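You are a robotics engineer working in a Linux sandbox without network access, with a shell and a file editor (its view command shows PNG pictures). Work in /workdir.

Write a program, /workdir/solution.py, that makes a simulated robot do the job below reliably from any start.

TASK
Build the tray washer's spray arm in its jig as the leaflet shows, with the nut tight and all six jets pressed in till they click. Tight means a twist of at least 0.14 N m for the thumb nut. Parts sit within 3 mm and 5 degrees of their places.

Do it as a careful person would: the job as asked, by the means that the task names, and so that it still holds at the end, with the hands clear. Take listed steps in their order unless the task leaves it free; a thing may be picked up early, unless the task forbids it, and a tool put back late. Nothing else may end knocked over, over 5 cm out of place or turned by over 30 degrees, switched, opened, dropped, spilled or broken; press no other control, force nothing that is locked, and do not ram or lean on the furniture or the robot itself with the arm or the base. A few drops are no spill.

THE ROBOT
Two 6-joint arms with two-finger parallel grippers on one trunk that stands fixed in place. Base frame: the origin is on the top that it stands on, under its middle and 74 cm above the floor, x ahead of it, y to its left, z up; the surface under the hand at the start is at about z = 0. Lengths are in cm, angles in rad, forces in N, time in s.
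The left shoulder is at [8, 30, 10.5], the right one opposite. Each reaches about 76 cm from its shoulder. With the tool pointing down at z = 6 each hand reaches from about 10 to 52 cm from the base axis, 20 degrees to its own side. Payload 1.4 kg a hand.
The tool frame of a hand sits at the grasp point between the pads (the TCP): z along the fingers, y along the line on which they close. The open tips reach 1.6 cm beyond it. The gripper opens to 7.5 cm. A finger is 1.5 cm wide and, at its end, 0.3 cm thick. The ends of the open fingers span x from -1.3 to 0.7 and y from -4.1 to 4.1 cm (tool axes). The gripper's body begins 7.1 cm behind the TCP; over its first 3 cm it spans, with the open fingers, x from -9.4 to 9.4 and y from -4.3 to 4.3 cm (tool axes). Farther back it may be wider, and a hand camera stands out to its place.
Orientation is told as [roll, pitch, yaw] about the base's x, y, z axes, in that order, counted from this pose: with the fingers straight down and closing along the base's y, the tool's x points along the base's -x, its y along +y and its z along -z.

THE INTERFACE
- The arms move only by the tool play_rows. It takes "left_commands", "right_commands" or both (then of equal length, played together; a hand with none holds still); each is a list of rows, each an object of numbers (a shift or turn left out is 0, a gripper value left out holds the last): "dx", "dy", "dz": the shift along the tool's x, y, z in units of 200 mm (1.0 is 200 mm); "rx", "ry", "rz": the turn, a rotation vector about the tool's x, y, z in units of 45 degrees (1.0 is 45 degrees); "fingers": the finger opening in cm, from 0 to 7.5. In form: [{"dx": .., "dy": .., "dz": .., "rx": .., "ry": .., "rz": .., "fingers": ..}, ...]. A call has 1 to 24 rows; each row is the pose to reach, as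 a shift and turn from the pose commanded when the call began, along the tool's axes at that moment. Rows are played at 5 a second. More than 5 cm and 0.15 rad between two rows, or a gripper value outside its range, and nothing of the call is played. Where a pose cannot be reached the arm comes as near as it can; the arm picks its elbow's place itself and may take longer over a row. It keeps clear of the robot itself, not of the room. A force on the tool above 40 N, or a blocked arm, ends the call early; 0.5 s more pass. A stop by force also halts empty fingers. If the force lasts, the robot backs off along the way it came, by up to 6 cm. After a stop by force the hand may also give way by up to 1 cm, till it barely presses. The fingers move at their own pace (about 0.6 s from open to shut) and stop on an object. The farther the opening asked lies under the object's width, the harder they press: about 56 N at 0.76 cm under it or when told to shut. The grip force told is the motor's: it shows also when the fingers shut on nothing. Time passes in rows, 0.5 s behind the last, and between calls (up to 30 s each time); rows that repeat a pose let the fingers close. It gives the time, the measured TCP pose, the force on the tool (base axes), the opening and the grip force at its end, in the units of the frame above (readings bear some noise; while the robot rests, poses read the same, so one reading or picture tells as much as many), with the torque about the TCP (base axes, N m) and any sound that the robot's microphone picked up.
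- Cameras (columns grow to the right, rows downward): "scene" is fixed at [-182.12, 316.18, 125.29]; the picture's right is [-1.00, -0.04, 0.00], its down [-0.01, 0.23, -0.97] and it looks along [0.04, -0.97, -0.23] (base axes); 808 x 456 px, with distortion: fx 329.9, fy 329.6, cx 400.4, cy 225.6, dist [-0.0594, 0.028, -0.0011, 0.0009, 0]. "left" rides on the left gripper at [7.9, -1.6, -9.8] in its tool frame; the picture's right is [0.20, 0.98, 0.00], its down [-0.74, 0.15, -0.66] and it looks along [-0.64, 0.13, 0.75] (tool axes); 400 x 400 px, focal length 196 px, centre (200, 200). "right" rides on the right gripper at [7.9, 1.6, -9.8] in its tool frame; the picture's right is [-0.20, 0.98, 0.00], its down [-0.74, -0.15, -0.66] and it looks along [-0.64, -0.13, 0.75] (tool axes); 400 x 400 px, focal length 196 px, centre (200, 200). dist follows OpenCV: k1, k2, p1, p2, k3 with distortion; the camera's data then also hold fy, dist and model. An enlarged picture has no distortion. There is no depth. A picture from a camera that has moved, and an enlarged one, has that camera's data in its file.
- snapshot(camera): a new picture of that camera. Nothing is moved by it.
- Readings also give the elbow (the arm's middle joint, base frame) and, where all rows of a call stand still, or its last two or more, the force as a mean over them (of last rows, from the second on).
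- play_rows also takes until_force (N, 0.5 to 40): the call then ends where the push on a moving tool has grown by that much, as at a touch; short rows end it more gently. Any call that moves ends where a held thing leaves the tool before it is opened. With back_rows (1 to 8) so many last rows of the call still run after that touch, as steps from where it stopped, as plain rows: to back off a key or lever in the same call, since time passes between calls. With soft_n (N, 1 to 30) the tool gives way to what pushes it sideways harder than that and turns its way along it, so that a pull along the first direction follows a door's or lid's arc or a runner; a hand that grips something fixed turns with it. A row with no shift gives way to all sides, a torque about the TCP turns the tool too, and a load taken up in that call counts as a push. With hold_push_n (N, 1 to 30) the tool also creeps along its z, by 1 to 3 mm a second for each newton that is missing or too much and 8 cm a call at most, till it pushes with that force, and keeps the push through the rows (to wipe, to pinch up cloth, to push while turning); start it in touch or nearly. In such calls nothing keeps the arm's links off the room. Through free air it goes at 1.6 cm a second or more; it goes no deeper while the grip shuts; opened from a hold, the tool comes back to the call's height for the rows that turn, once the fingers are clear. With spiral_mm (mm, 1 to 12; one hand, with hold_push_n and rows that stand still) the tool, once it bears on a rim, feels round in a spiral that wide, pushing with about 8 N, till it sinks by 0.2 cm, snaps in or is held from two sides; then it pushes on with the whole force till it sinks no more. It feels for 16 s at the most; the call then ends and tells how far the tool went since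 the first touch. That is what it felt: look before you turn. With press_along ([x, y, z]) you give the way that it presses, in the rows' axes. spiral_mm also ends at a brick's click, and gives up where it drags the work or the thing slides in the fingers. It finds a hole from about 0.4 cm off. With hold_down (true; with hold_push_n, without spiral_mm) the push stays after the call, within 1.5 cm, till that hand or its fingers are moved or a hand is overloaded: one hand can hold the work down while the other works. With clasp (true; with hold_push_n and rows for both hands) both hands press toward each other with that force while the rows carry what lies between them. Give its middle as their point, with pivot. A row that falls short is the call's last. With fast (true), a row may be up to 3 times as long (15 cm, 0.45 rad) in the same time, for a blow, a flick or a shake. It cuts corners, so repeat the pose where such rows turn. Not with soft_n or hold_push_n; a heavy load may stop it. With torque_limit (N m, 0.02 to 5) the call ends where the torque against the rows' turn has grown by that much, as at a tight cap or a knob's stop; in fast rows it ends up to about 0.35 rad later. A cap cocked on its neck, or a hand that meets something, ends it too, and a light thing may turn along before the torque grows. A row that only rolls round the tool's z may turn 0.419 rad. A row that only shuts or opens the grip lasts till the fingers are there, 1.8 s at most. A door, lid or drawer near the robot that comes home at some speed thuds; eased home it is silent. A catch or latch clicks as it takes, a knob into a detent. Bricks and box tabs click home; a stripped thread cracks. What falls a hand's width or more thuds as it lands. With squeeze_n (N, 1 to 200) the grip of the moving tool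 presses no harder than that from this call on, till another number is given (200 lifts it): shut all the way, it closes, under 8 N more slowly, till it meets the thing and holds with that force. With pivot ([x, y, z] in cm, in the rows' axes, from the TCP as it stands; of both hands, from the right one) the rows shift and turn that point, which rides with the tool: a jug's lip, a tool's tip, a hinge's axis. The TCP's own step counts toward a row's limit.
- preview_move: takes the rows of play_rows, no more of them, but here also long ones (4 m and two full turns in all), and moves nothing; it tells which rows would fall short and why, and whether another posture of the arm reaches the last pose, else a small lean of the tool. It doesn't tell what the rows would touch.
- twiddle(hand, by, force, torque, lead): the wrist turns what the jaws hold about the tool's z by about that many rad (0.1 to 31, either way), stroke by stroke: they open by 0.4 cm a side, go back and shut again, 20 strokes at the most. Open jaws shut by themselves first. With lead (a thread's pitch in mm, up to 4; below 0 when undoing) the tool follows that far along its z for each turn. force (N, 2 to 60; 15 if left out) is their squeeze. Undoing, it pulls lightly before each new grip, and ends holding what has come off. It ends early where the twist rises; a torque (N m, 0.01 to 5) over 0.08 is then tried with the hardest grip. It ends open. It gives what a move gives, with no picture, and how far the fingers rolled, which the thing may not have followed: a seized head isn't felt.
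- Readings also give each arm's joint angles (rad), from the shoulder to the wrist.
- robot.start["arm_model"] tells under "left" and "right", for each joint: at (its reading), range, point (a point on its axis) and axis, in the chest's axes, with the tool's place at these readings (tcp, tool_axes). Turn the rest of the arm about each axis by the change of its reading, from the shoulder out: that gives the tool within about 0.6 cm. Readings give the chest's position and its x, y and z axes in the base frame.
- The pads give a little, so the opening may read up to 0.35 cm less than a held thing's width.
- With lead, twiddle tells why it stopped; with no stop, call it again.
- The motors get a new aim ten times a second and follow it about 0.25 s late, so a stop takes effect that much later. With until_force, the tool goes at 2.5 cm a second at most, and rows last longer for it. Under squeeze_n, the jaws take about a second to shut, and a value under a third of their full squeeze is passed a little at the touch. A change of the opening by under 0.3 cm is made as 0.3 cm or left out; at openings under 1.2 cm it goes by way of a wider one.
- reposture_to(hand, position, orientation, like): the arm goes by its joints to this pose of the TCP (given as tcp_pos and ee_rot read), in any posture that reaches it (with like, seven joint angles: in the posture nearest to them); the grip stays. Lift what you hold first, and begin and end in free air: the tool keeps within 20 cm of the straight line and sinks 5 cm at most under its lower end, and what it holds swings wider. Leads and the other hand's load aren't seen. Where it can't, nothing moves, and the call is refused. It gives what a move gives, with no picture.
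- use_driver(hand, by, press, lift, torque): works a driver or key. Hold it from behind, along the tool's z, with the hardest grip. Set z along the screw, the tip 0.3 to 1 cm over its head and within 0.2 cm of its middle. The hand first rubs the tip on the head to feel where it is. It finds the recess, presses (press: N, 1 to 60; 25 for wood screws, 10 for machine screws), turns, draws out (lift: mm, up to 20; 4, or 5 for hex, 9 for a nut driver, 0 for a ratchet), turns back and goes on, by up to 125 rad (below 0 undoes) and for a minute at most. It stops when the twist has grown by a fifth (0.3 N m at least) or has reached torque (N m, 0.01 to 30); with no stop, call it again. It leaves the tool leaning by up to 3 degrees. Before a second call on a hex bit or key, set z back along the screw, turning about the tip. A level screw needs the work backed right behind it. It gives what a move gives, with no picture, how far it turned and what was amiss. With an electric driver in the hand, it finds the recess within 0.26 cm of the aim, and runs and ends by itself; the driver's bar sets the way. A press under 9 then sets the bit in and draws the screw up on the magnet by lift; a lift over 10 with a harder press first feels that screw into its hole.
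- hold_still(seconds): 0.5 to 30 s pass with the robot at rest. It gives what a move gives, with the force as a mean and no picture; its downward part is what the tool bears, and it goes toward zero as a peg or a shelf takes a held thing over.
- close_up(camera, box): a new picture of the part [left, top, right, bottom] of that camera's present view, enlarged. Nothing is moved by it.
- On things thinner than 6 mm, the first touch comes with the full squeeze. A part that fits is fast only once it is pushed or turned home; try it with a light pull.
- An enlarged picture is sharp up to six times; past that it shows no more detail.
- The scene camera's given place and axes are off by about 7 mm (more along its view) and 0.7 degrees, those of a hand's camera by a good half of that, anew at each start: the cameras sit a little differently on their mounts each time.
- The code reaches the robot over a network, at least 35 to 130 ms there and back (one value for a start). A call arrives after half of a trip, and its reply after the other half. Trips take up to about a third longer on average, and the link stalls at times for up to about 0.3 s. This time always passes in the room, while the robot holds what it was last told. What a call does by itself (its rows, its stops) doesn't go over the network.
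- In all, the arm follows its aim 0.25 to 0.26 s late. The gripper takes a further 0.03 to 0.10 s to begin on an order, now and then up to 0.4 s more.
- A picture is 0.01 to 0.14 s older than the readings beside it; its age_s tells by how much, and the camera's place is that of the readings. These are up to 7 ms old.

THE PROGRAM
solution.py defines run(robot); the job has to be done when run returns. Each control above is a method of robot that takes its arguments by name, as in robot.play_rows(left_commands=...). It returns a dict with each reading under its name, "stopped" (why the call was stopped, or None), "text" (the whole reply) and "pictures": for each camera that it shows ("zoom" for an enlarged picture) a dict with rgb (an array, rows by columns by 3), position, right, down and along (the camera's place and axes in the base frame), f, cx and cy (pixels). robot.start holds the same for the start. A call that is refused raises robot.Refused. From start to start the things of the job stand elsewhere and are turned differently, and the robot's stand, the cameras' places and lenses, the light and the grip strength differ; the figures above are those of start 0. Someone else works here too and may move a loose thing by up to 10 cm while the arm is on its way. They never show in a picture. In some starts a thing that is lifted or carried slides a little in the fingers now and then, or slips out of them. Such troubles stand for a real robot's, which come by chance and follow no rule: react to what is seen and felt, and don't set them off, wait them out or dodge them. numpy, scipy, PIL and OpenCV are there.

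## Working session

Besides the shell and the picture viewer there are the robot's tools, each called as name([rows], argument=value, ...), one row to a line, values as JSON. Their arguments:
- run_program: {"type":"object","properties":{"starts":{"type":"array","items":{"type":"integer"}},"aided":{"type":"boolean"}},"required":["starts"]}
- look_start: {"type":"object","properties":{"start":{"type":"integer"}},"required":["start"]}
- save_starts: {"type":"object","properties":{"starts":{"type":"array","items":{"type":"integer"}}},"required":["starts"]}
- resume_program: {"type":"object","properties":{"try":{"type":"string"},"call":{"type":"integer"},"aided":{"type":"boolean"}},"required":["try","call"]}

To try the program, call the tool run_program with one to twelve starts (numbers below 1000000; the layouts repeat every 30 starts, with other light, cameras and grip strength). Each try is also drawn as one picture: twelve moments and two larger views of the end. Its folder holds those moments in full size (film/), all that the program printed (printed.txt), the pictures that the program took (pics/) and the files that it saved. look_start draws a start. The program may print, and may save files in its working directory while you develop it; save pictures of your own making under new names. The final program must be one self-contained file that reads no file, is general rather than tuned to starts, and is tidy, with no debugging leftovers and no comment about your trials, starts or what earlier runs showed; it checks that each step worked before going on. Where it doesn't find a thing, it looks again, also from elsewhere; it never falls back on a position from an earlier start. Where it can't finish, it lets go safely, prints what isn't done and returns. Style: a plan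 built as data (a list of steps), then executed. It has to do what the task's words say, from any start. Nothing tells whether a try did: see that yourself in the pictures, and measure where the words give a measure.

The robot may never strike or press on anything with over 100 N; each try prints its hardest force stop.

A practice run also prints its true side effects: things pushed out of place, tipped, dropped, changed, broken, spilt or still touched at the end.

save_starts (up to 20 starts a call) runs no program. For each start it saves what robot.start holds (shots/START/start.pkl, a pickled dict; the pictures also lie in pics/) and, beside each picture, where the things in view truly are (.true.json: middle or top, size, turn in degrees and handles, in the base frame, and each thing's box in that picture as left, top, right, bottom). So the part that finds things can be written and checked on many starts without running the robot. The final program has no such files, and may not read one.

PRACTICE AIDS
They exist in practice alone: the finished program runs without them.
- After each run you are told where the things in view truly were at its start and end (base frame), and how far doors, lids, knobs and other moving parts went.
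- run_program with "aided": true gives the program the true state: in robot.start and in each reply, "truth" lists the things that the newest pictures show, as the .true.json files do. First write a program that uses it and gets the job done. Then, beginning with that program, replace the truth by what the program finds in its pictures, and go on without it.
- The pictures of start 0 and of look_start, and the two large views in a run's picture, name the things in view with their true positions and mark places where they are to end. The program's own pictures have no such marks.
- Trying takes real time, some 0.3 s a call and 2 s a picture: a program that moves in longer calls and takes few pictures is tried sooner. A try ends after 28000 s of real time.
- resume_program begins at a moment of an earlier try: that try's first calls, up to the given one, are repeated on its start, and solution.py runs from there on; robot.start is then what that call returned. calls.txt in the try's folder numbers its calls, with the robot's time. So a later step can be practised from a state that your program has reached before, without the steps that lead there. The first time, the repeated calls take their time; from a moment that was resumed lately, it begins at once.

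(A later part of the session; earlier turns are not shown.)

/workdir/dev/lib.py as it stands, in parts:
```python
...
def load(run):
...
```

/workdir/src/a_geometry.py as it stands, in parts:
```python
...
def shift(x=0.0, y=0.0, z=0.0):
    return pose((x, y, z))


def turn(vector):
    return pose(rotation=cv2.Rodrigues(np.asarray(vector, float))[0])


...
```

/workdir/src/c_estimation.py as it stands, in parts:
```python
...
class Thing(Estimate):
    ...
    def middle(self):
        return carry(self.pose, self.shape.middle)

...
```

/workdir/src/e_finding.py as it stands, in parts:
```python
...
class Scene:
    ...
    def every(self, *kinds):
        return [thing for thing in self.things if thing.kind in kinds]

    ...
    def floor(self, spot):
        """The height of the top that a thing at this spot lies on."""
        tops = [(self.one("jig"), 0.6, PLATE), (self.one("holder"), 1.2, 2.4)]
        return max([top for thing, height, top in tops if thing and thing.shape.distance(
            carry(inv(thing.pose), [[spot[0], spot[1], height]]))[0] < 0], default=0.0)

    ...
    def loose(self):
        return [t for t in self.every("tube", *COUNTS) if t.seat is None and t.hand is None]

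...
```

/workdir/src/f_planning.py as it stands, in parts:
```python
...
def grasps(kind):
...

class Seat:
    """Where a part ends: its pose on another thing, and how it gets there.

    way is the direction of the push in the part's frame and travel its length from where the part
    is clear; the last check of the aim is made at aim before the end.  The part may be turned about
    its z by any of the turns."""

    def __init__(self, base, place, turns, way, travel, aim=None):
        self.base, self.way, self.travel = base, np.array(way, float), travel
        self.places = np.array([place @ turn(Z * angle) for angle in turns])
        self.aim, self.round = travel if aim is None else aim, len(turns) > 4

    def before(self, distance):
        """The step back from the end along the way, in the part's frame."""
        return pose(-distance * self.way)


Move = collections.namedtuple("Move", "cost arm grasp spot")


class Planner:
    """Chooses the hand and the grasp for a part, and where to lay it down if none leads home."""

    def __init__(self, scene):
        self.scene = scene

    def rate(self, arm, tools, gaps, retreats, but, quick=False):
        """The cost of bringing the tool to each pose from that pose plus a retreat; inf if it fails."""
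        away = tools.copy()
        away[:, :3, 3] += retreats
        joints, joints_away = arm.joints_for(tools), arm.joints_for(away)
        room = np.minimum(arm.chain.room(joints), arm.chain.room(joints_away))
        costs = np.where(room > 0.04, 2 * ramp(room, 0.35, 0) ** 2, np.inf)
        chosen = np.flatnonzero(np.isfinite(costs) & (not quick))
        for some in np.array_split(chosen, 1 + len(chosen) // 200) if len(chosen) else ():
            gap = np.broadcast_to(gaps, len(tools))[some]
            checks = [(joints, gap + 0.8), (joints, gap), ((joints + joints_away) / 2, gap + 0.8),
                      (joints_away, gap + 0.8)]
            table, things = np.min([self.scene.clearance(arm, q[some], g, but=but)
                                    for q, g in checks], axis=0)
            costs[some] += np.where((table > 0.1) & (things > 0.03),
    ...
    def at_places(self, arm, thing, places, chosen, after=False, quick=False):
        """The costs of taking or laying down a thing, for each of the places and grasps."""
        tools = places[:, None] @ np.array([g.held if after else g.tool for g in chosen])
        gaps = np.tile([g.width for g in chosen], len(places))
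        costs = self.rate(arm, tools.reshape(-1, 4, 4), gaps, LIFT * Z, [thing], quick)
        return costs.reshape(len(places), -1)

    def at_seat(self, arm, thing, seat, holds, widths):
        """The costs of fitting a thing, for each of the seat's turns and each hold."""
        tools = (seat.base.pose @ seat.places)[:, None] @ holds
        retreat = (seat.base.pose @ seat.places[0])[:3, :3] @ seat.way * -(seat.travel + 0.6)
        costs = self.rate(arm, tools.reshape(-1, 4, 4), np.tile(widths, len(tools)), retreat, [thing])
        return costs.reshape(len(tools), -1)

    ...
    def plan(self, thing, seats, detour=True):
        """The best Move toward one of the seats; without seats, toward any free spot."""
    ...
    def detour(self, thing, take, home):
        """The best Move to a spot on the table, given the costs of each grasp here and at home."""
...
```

```bash
cd /workdir && python3 - <<'EOF'
s=open('src/f_planning.py').read()
a=s.index('class Seat:'); b=s.index('Move = ')
s=s[:a]+'''class Seat:
    """Where a part ends: its pose on a base, about the axis of a pivot, and how it gets there.

    The part may be turned about its z by any of the turns.  way is the direction of the push in
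    the part's frame, travel its length from where the part is still clear; the aim is checked for
    the last time at aim before the end."""

    def __init__(self, base, place, turns, way, travel, aim=None, pivot=None):
        self.base, self.pivot, self.place, self.turns = base, pivot or base, place, turns
        self.way, self.travel, self.aim = way, travel, travel if aim is None else aim

    def pose(self, angle, before=0.0):
        frame = pose(self.pivot.pose[:3, 3], self.base.pose[:3, :3])
        return frame @ self.place @ turn(Z * angle) @ pose(-before * self.way)

    @property
    def direction(self):
        return self.pose(0)[:3, :3] @ self.way


def seats_for(scene, kind):
    """The seats of a kind of part that are still free."""
    jig, axle, tube = (scene.one(name) for name in ("jig", "axle", "tube"))
    any_turn = np.arange(24) * PI / 12
    if kind == "axle":
        seats = [Seat(jig, shift(z=PLATE), np.arange(4) * PI / 2, -Z, 1.0)]
    elif kind == "ring":
        seats = [Seat(jig, shift(z=1.38), any_turn, -Z, 5.42, 3.87, axle)]
    elif kind == "tube":
        seats = [Seat(jig, shift(z=SEAT - PLATE), (0, PI), -Z, 4.2, 2.65, axle)]
    elif kind == "nut":
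        seats = [Seat(jig, shift(z=5.25), any_turn, -Z, 1.55, pivot=axle)]
    elif kind == "stopper":
        seats = [Seat(tube, turn(Z * end) @ shift(-TUBE_END, 0, TUBE_SIDE / 2), (0,), X, PLUG)
                 for end in (0, PI)]
    else:
        seats = [Seat(tube, shift(x, 0, TUBE_SIDE), any_turn, -Z, JETS[kind]["length"])
                 for x in HOLES[kind]]
    taken = [thing.pose[:3, 3] for thing in scene.every(kind) if thing.seat]
    return [seat for seat in seats if all(norm(seat.pose(0)[:3, 3] - spot) > 2.5 for spot in taken)]


'''+s[b:]
s=s.replace('''        tools = (seat.base.pose @ seat.places)[:, None] @ holds
        retreat = (seat.base.pose @ seat.places[0])[:3, :3] @ seat.way * -(seat.travel + 0.6)
''','''        tools = np.array([seat.pose(angle) for angle in seat.turns])[:, None] @ holds
        retreat = -seat.direction * (seat.travel + 0.6)
''')
open('src/f_planning.py','w').write(s)
EOF
cat > dev/dry.py <<'EOF'
exec(open('/workdir/dev/lib.py').read())
def gd(th,g):
    T=th.pose@g.tool; return 'lean %.2f w%.1f'%(np.arcsin(T[2,0]),g.width)
for n in sys.argv[1:]:
    S,truth=pickle.load(open(f'/tmp/scene_{n}.pkl','rb'))
    for t in S.things: t.shape=SHAPES[t.kind]
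    P=Planner(S); out=[]; t0=time.time()
    for th in S.loose():
        if S.floor(th.middle)>0 and th.kind!='tube':
            tb=grasps(th.kind); take={a:P.at_places(a,th,th.pose[None],tb)[0]+[g.cost for g in tb] for a in S.arms}
            m=P.detour(th,take,take); out.append('clear %.1f'%m.cost); th.value=m.spot if m.spot is not None else shift(30,60,1)@LYING
    for kind in ['axle','ring','tube','nut']+['stopper']*2+['blue jet']*4+['red jet']*2:
        c=[t for t in S.loose() if t.kind==kind]
        if not c: out.append('NO '+kind); continue
        th=c[0]; seats=seats_for(S,kind); s=kind[:4]+' '
        for k in range(4):
            m=P.plan(th,seats)
            if m is None: s+='FAIL%s'%th.middle.round(); break
            s+='%s%.1f'%(m.arm.name[0],m.cost)
            if 'jet' in kind and m.spot is None: s+='(%.2f)'%np.arcsin((th.pose@m.grasp.tool)[2,0])
            if m.spot is None: break
            s+='>'; th.value=m.spot
        best=(0,seats[0],0)
        if m is not None and m.spot is None:
            best=min(((c.min(),st,st.turns[c.argmin()]) for st in seats for c in [P.at_seat(m.arm,th,st,m.grasp.held[None],[m.grasp.width])]),key=lambda e:e[0])
        th.value=best[1].pose(best[2]); th.seat=best[1]; out.append(s)
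    print(n,'%.0fs'%(time.time()-t0),'; '.join(out),flush=True)
EOF
export OMP_NUM_THREADS=1; timeout 550 python3 dev/dry.py 0 2 4 6 8 10 12 14 >/tmp/o1 2>&1 & timeout 550 python3 dev/dry.py 1 3 5 7 9 11 13 > /tmp/o2 2>&1; wait; cat /tmp/o1 /tmp/o2
```

```text
0 21s axle l0.0; ring l1.0; tube l0.9; nut r2.4>l0.3; stop l3.3; stop l5.6>r3.3; blue l3.9>l1.1(-0.73); blue l3.1>l1.1(-0.73); blue l3.2>l1.2(-0.73); blue l3.3>l1.3(-0.73); red  l3.9>l1.1(-0.73); red  l3.9>l1.9(-0.73)
2 18s axle r0.1; ring r1.1; tube l0.9; nut l0.5; stop r2.8; stop l6.5>l2.0; blue FAIL[32. 23.  1.]; blue l1.9(-0.73); blue l1.6(-0.73); blue l3.7>l1.6(-0.73); red  l3.5>r1.5(-0.73); red  l4.8>l1.7(-0.73)
4 17s axle r0.1; ring r1.0; tube r1.1; nut r1.6; stop r1.7; stop l6.3>r3.3; blue l2.5(-0.65); blue l4.6>r1.2(-0.73); blue r4.2>r1.9(-0.73); blue l8.3>r2.9(0.60); red  l3.3>r1.2(-0.73); red  r3.6>r1.6(-0.73)
6 28s clear 3.4; axle r1.5; ring r1.2; tube r1.0; nut r0.5; stop r1.9; stop l23.9>r23.9>r23.9>r23.9>; blue l3.6>r1.6(-0.73); blue r1.6(-0.73); blue r3.7>r1.6(-0.73); blue r3.9>r1.9(-0.73); red  l3.6>r1.6(-0.73); red  r4.0>r1.7(-0.73)
8 27s clear 2.6; clear 2.7; axle r0.2; ring r1.7; tube l0.8; nut r2.4>l0.4; stop r3.9>l1.8; stop l5.3>r3.3; blue l3.3>l1.2(-0.73); blue l3.3>l1.3(-0.73); blue l3.4>l1.4(-0.73); blue l3.5>l1.5(-0.73); red  l4.3>l1.2(-0.73); red  l3.2(-0.65)
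10 24s axle r0.1; ring r1.4; tube r1.2; nut r0.3; stop r4.1>r1.9; stop r24.3>r24.2>r24.2>r24.2>; blue l2.4(-0.65); blue l3.9>l1.7(-0.73); blue l4.6>l1.7(-0.73); blue r6.8>r1.9(-0.73); red  l2.8(-0.65); red  r3.5(-0.65)
12 21s clear 3.1; axle r0.0; ring r1.1; tube r1.0; nut r0.5; stop r5.2>r1.9; stop r4.7>l2.2; blue l3.5>r1.4(-0.73); blue r3.4>r1.4(-0.73); blue FAIL[35. 23.  1.]; blue l1.6(-0.73); red  r4.5>r1.5(-0.73); red  l1.6(-0.73)
14 22s axle r0.0; ring r0.9; tube r1.1; nut r0.4; stop r2.5; stop r24.7>r24.7>r24.7>r24.7>; blue l3.4>r1.2(-0.73); blue r3.2>r1.2(-0.73); blue l3.0(-0.73); blue r3.3>r1.3(-0.73); red  l2.4(-0.73); red  r1.6(-0.73)
1 18s axle r0.0; ring r1.5; tube r0.5; nut r0.2; stop r3.7>r1.6; stop r2.9; blue l4.9>r1.4(-0.73); blue l3.5>r1.4(-0.73); blue l4.0>r2.0(-0.73); blue r5.4>r2.4(-0.73); red  l1.8(-0.73); red  l6.0>r2.0(-0.73)
3 16s clear 3.6; axle l0.2; ring r0.9; tube l0.9; nut l0.3; stop l5.3>l2.4; stop FAIL[73. 28.  1.]; blue l3.0>r1.0(-0.73); blue l2.3(-0.73); blue l6.8>l1.8(-0.73); blue r2.4(0.60); red  l1.3(-0.73); red  l3.9>l1.8(-0.73)
5 19s axle r0.0; ring r1.9; tube r0.9; nut r0.7; stop l6.1>r1.9; stop r5.5>l3.2; blue l4.6>r1.6(-0.73); blue r1.6(-0.73); blue l1.8(-0.73); blue l3.8>r1.6(-0.73); red  l3.6>r1.6(-0.73); red  l5.1>r1.7(-0.73)
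7 16s axle r0.0; ring r1.2; tube r1.1; nut r1.0; stop l4.9>r1.8; stop r5.8>l3.1; blue l3.2(-0.65); blue l2.4(-0.65); blue l3.7>l1.5(-0.73); blue FAIL[43. -6.  1.]; red  l3.5>l1.5(-0.73); red  l5.5>r1.7(-0.73)
9 18s axle l0.1; ring r2.6; tube l0.6; nut l0.4; stop r3.9>l1.9; stop l5.3>l3.0; blue l3.2>r1.2(-0.73); blue FAIL[19. 44.  1.]; blue l4.0>l2.0(-0.73); blue l3.5(-0.73); red  l2.5(-0.65); red  l3.3>r1.2(-0.73)
11 16s axle l0.0; ring r0.9; tube l0.8; NO nut; stop r4.3>l2.3; stop FAIL[66. 51.  1.]; blue l3.0>r0.9(-0.73); blue l2.3(-0.73); blue FAIL[52. 21.  1.]; blue r3.0>r1.0(-0.73); red  l3.5>r1.4(-0.73); red  l5.0>r2.2(0.50)
13 29s clear 2.6; axle r0.0; ring r1.1; tube r0.7; nut r0.4; stop r4.1>r1.9; stop l23.5>r23.0>r23.0>r23.0>; blue l4.9>l1.3(-0.73); blue l3.3>l1.3(-0.73); blue l3.3>l1.3(-0.73); blue l3.4>l1.4(-0.73); red  l3.3(0.50); red  l3.3>l1.3(-0.73)
```

```bash
cd /workdir && ls -la . src dev && wc -l src/*.py
```

```text
.:
total 40
drwxr-xr-x  8 agent agent 4096 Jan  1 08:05 .
drwxr-xr-x 22 root  root  4096 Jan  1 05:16 ..
drwxr-xr-x  2 agent agent 4096 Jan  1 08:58 dev
drwxr-xr-x  2 agent agent 4096 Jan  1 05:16 pics
drwxr-xr-x 29 agent agent 4096 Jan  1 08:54 runs
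drwxr-xr-x 17 agent agent 4096 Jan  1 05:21 shots
-rw-r--r--  1 agent agent 2182 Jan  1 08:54 solution.py
drwxr-xr-x  2 agent agent 4096 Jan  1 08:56 src
drwxr-xr-x  3 agent agent 4096 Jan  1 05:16 start0

dev:
total 72
drwxr-xr-x 2 agent agent 4096 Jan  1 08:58 .
drwxr-xr-x 8 agent agent 4096 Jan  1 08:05 ..
-rw-r--r-- 1 agent agent  986 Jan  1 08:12 back.py
-rw-r--r-- 1 agent agent 1198 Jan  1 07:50 base.py
-rw-r--r-- 1 agent agent 1583 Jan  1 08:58 dry.py
-rw-r--r-- 1 agent agent 2758 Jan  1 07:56 errfit.py
-rw-r--r-- 1 agent agent 2116 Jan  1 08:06 fit1.py
-rw-r--r-- 1 agent agent 2089 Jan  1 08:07 fit2.py
-rw-r--r-- 1 agent agent 3478 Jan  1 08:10 fit3.py
-rw-r--r-- 1 agent agent 1599 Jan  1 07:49 kin.py
-rw-r--r-- 1 agent agent 2424 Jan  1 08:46 lib.py
-rw-r--r-- 1 agent agent  437 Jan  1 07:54 logger.py
-rw-r--r-- 1 agent agent  662 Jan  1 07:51 mont.py
-rw-r--r-- 1 agent agent  323 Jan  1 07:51 rect.py
-rw-r--r-- 1 agent agent 3904 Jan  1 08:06 sfit.py
-rw-r--r-- 1 agent agent 2817 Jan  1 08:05 shp.py
-rw-r--r-- 1 agent agent 2055 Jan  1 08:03 sift.py
-rw-r--r-- 1 agent agent  737 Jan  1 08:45 tsurvey.py

src:
total 96
drwxr-xr-x 2 agent agent  4096 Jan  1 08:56 .
drwxr-xr-x 8 agent agent  4096 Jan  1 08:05 ..
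-rw-r--r-- 1 agent agent  6940 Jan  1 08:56 a_geometry.py
-rw-r--r-- 1 agent agent  6050 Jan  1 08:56 b_models.py
-rw-r--r-- 1 agent agent 10303 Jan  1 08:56 c_estimation.py
-rw-r--r-- 1 agent agent 12527 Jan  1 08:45 d_pictures.py
-rw-r--r-- 1 agent agent 19721 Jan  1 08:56 e_finding.py
-rw-r--r-- 1 agent agent 15500 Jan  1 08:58 f_planning.py
-rw-r--r-- 1 agent agent  7154 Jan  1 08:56 g_moving.py
  173 src/a_geometry.py
  114 src/b_models.py
  229 src/c_estimation.py
  244 src/d_pictures.py
  364 src/e_finding.py
  271 src/f_planning.py
  153 src/g_moving.py
 1548 total
```

```bash
cd /workdir && cat src/a_geometry.py src/b_models.py
```

```text
"""Builds the tray washer's spray arm in its jig, in the order of the leaflet.

The arms' readings are off by some degrees, so nothing is done by the readings alone: models of
the parts are fitted to the hand cameras' pictures, and one Kalman filter estimates the poses of
the things together with the errors of both arms.  Lengths are in cm, angles in rad.
"""
import collections
import functools
import itertools

import cv2
import numpy as np
from scipy.spatial import ConvexHull

# ------------------------------------------------------------------------------------------------
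# Poses (4 x 4 matrices) and shapes
# ------------------------------------------------------------------------------------------------

X, Y, Z = np.eye(3)
PI = np.pi
inv = np.linalg.inv
norm = np.linalg.norm


def pose(position=(0, 0, 0), rotation=np.eye(3)):
    T = np.eye(4)
    T[:3, :3], T[:3, 3] = rotation, position
    return T


def shift(x=0.0, y=0.0, z=0.0):
    return pose((x, y, z))


def turn(vector):
    return pose(rotation=cv2.Rodrigues(np.asarray(vector, float))[0])


def nudge(six):
    """The pose with this shift and this rotation vector."""
    return pose(six[:3], turn(six[3:])[:3, :3])


def six(T):
    """Shift and rotation vector of a pose."""
    R = T[:3, :3]
    sine = np.array([R[2, 1] - R[1, 2], R[0, 2] - R[2, 0], R[1, 0] - R[0, 1]]) / 2
    if np.trace(R) > 2.99:
        return np.r_[T[:3, 3], sine * (1 + sine @ sine / 6)]
    return np.r_[T[:3, 3], cv2.Rodrigues(R)[0].ravel()]


def between(A, B, part):
    return A @ nudge(part * six(inv(A) @ B))


def carry(T, points):
    return np.asarray(points) @ T[:3, :3].T + T[:3, 3]


def unit(v):
    return v / np.maximum(norm(v, axis=-1, keepdims=True), 1e-12)


def squared(matrix):
    """The rotation nearest to a matrix."""
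    u, _, v = np.linalg.svd(matrix)
    return u @ v


def ramp(value, low, high):
    return np.clip((value - low) / (high - low), 0, 1)


def swing(a, b):
    """The least turn that takes direction a to direction b."""
    axis = np.cross(a, b)
    if norm(axis) < 1e-9:
        axis = np.cross(a, X + 0.3 * Y + 0.1 * Z)
    return turn(unit(axis) * np.arctan2(norm(np.cross(a, b)), np.dot(a, b)))


def circle(radius, x=0.0, y=0.0, z=0.0, corners=32):
    a = np.arange(corners) * 2 * PI / corners
    return np.c_[x + radius * np.cos(a), y + radius * np.sin(a), np.full(corners, z)]


def lathe(*profile, corners=32):
    """A round body about z, from (radius, height) pairs."""
    return np.array([circle(r, z=z, corners=corners) for r, z in profile])


def stack(*sections):
    """A body of rectangular sections (x0, x1, y0, y1, z)."""
    return np.array([[(x0, y0, z), (x1, y0, z), (x1, y1, z), (x0, y1, z)]
                     for x0, x1, y0, y1, z in sections], float)


def block(length, width, z0, z1, x=0.0):
    return stack(*[(x - length / 2, x + length / 2, -width / 2, width / 2, z) for z in (z0, z1)])


class Shape:
    """A rigid thing: convex solids, and points along its edges with the two faces that meet there.

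    bodies are arrays of sections; rims are (outline, outward direction) of dark openings; visible
    tells the points at which an edge stands out in pictures."""

    def __init__(self, bodies, rims=(), step=0.15, visible=lambda x, y, z: True):
        self.solids, edges = [], []
        for body in bodies:
            edges += self._edges(body)
            slabs = [np.vstack(pair) for pair in zip(body, body[1:])]
            self.solids += [s for s in slabs if np.linalg.svd(s - s.mean(0))[1][2] > 1e-6]
        for outline, out in rims:
            out = np.tile(np.asarray(out, float), (len(outline), 1))
            edges.append((outline, np.roll(outline, -1, 0), out, out, np.ones(len(outline), bool)))
        a, b, left, right, rim = (np.concatenate(column) for column in zip(*edges))
        count = np.ceil(norm(b - a, axis=1) / step - 0.01).astype(int)
        which = np.repeat(np.arange(len(a)), count)
        part = np.concatenate([(np.arange(n) + 0.5) / n for n in count if n])
        self.points = a[which] + part[:, None] * (b - a)[which]
        self.tangents = unit(b - a)[which]
        self.lengths = norm(b - a, axis=1)[which] / count[which]
        self.left, self.right, self.rim = left[which], right[which], rim[which]
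        self.sharp = np.sum(self.left * self.right, axis=1) < 0.85
        self.outward = unit(self.left + self.right)
        self.visible = visible(*self.points.T)
        planes = [np.unique(ConvexHull(s).equations.round(7), axis=0) for s in self.solids]
        self.planes = np.vstack(planes)
        self.first = np.cumsum([0] + [len(p) for p in planes[:-1]])
        self.corners = np.vstack(self.solids)
        self.middle = (self.corners.min(0) + self.corners.max(0)) / 2
        self.half = self.corners.max(0) - self.middle
        self.radius = norm(self.corners - self.middle, axis=1).max()

    @staticmethod
    def _edges(body):
        ends = [np.tile(section.mean(0), (1, len(section), 1)) for section in body[[0, -1]]]
        here = np.concatenate([ends[0], body, ends[1]])
        ahead = np.roll(here, -1, 1)
        faces = np.cross(ahead[1:] - here[:-1], here[1:] - ahead[:-1])
        if np.sum(faces * (here[1:] + ahead[:-1])) < 0:
            return Shape._edges(body[:, ::-1])
        faces = unit(faces)
        around = here[1:-1], ahead[1:-1], faces[1:], faces[:-1]
        along = here[1:-2], here[2:-1], np.roll(faces, 1, 1)[1:-1], faces[1:-1]
        return [tuple(part.reshape(-1, 3) for part in edge) + (np.zeros(edge[0].size // 3, bool),)
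                for edge in (around, along)]

    def distance(self, points):
        """How far points lie outside the shape, at the least; below 0 inside."""
        heights = points @ self.planes[:, :3].T + self.planes[:, 3]
        return np.maximum.reduceat(heights, self.first, axis=1).min(1)

    def hides(self, points, eye, margin):
        """Which points the shape, grown by a margin, hides from the eye."""
        a = points @ self.planes[:, :3].T + self.planes[:, 3] - margin
        b = self.planes[:, :3] @ eye + self.planes[:, 3] - margin
        t = a / np.where(a == b, 1e-12, a - b)
        enter = np.maximum.reduceat(np.where(a > 0, np.where(b > 0, 2, t), 0), self.first, axis=1)
        leave = np.minimum.reduceat(np.where((a <= 0) & (b > 0), t, 1), self.first, axis=1)
        return (enter < leave).any(1)

    def seen_from(self, eye):
        """The edge points that show from the eye, and which of them lie on an outline."""
        ray = unit(eye - self.points)
        left, right = np.sum(ray * self.left, axis=1), np.sum(ray * self.right, axis=1)
        outline = (left > 0) != (right > 0)
        crease = (self.sharp | self.rim) & (np.minimum(left, right) > 0.15)
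        index = np.flatnonzero((outline | crease) & self.visible)
        index = index[~self.hides(self.points[index], eye, -0.02)]
        return index, outline[index]


# ------------------------------------------------------------------------------------------------
# The things of the job and the gripper
# ------------------------------------------------------------------------------------------------

LYING = turn(Y * PI / 2)            # takes a body about z to one about x
PLATE, SEAT, TUBE_SIDE, TUBE_END = 1.2, 3.8, 2.6, 18.0
HOLES = {"blue jet": (-10.5, -5.5, 5.5, 10.5), "red jet": (-16.2, 16.2)}
JETS = {"blue jet": dict(tip=0.31, stem=0.446, length=0.875, radius=0.95, body=1.27, cap=0.555),
        "red jet": dict(tip=0.44, stem=0.58, length=1.8, radius=1.1, body=1.31, cap=0.69)}
JET_HEIGHT = 1.8                    # from a jet's shoulder to its top
PLUG, HEAD = 3.3, 1.5               # lengths of a stopper's two parts
TIP = 1.35                          # the fingers' ends on the tool's z


def jet_shape(tip, stem, length, radius, body, cap):
    return Shape([lathe((tip, -length), (stem, 1.3 * (stem - tip) - length), (stem, 0), (radius, 0),
                        (radius, body), (cap, JET_HEIGHT), corners=24)])


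def stopper_shape():
    sections = [(0.91, 1.28, -HEAD), (0.91, 1.28, 0), (0.94, 0.955, 0), (0.94, 0.955, PLUG - 0.3),
                (0.79, 0.8, PLUG)]
    body = stack(*[(-h, h, -w, w, z) for h, w, z in sections])
    return Shape([carry(LYING, body)], [(circle(0.67, x=1.88, z=0.94), Z)])


def tube_shape():
    half = TUBE_SIDE / 2
    holes = [(0, 0.85)] + [(x, JETS[k]["stem"] + 0.03) for k in HOLES for x in HOLES[k]]
    rims = [(circle(r, x=x, z=TUBE_SIDE, corners=24), Z) for x, r in holes]
    for end in (-1, 1):
        bore = block(2.0, 2.0, 0, 1)[0]
        rims.append((carry(shift(end * TUBE_END, 0, half) @ LYING, bore), end * X))
    return Shape([block(2 * TUBE_END, TUBE_SIDE, 0, TUBE_SIDE)], rims, step=0.25)


def jig_shape():
    wall = stack((1.88, 2.49, -1.87, 1.87, PLATE), (1.88, 2.49, -1.87, 1.87, 1.81),
                 (2.14, 2.49, -1.87, 1.87, 2.19))
    seat = stack((12.94, 14.13, -1.395, 1.395, PLATE), (12.94, 14.13, -1.395, 1.395, SEAT))
    ear = stack((12.94, 14.13, 1.395, 2.1, PLATE), (12.94, 14.13, 1.395, 2.1, 4.73),
                (12.94, 14.13, 1.8, 2.1, 5.37))
    end = [seat, ear, ear * [1, -1, 1], block(2.3, 2.36, 0, 0.39, x=16.15)]
    bodies = [block(30, 7.96, 0, PLATE)] + [carry(turn(Z * k * PI / 2), wall) for k in range(4)]
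    bodies += [carry(turn(Z * k * PI), body) for k in range(2) for body in end]
    return Shape(bodies, step=0.25, visible=lambda x, y, z: z > 0.2)


# Sections of a finger: way back from its end, x of both edges, y of the pad at both, thickness.
FINGER = np.array([(0.0, 0.7, -0.52, 0, 0, 0.285), (2.725, 0.71, -2.83, 0.04, 0.07, 0.77),
                   (5.1, 0.75, -4.97, 0.1, 0.235, 1.73), (7.04, 0.88, -9.3, 0.35, 0.67, 2.4),
                   (8.05, 0.88, -9.3, 0.35, 0.67, 2.4)])


@functools.lru_cache(maxsize=64)
def gripper_shape(gap):
    """Both fingers at an opening."""
    finger = np.array([[(far, pad_far, -back), (near, pad, -back), (near, outer, -back),
                        (far, outer, -back)] for back, near, far, pad, pad_far, outer in FINGER])
    finger += [0, gap / 2, TIP]
    return Shape([finger, finger * [1, -1, 1]], step=0.25, visible=lambda x, y, z: z > -6.3)


def gripper_points(camera):
    """Points on the shut gripper, the way each moves as it opens, and the spare room it needs."""
    finger = []
    for back in (0, 0.35, 0.8, 1.3, 2, 2.7, 3.5, 4.3, 5.1, 6, 7):
        near, far, pad, _, outer = (np.interp(back, FINGER[:, 0], column) for column in FINGER.T[1:])
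        finger += [(x, y, TIP - back) for x in np.linspace(far, near, 3 + int(back))
                   for y in (pad, outer)]
    finger = np.array(finger)
    palm = [(x, y, z) for x in np.linspace(-9.4, 1.3, 7) for y in np.linspace(-5.6, 5.6, 7)
            for z in (-6.6, -10.0) if z > -7 or abs(y) > 5 or abs(x + 4.05) > 5]
    lens = carry(camera, list(itertools.product((-1.4, 0, 1.4), (-1.4, 0, 1.4), (-2.2, 0.3))))
    rest = np.vstack([palm, circle(4, -4.4, 0, -13, 12), lens])
    points = np.vstack([finger, finger * [1, -1, 1], rest])
    opening = np.repeat([Y / 2, -Y / 2, 0 * Y], [len(finger), len(finger), len(rest)], axis=0)
    return points, opening, 0.03 * (TIP - points[:, 2])


PALM = Shape([stack((-9.4, 1.3, -5.6, 5.6, -11.0), (-9.4, 1.3, -5.6, 5.6, -6.6))], step=1.0)

SHAPES = {
    "jig": jig_shape(),
    "tube": tube_shape(),
    "axle": Shape([block(3.6, 3.6, 0, 1.38),
                   lathe((0.8, 1.38), (0.8, 5.13), (0.68, 5.25), (0.39, 5.25), (0.39, 6.68),
                         (0.27, 6.8), corners=24)]),
    "ring": Shape([lathe((1.6, 0), (1.6, 1.2))], [(circle(0.85, z=1.2), Z)]),
    "nut": Shape([lathe((0.87, 0), (0.87, 0.5), (1.47, 0.5), (1.47, 1.6))],
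                 [(circle(0.43, z=1.6, corners=16), Z)]),
    "stopper": stopper_shape(),
    "holder": Shape([block(15.2, 10, 0, 2.4)], step=0.4),
    "leaflet": Shape([stack((-9.65, 9.65, -21, 21, 0), (5.3, 5.9, -21, 21, 26.5))], step=1.0,
                     visible=lambda x, y, z: x < -9.5 + 0.565 * z),
    "pole": Shape([lathe((5.8, 0), (5.8, 4.5), corners=16), lathe((4.5, 4.5), (4.5, 45), corners=8)],
                  step=1.0),
    "foot": Shape([block(7.6, 20.4, 0, 2.1), lathe((4.6, 2.1), (4.6, 15), corners=8)], step=1.0),
    **{kind: jet_shape(**size) for kind, size in JETS.items()},
}
COLOURS = {"axle": "yellow", "stopper": "yellow", "blue jet": "blue", "red jet": "red",
           "ring": "white", "nut": "black"}
COUNTS = {"axle": 1, "ring": 1, "nut": 1, "stopper": 2, "blue jet": 4, "red jet": 2}
YAWS = {kind: np.arange(count) * PI / 12 for kind, count in
        {"axle": 6, "ring": 1, "nut": 1, "stopper": 24, "blue jet": 24, "red jet": 24}.items()}
RESTING = {"stopper": shift(z=0.94),
           **{kind: shift(-0.6, 0, size["radius"]) @ LYING for kind, size in JETS.items()}}


def resting(kind, x, y, yaw, z=0.0):
    """The pose of a thing that lies on a level top."""
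    return shift(x, y, z) @ turn(Z * yaw) @ RESTING.get(kind, np.eye(4))
```

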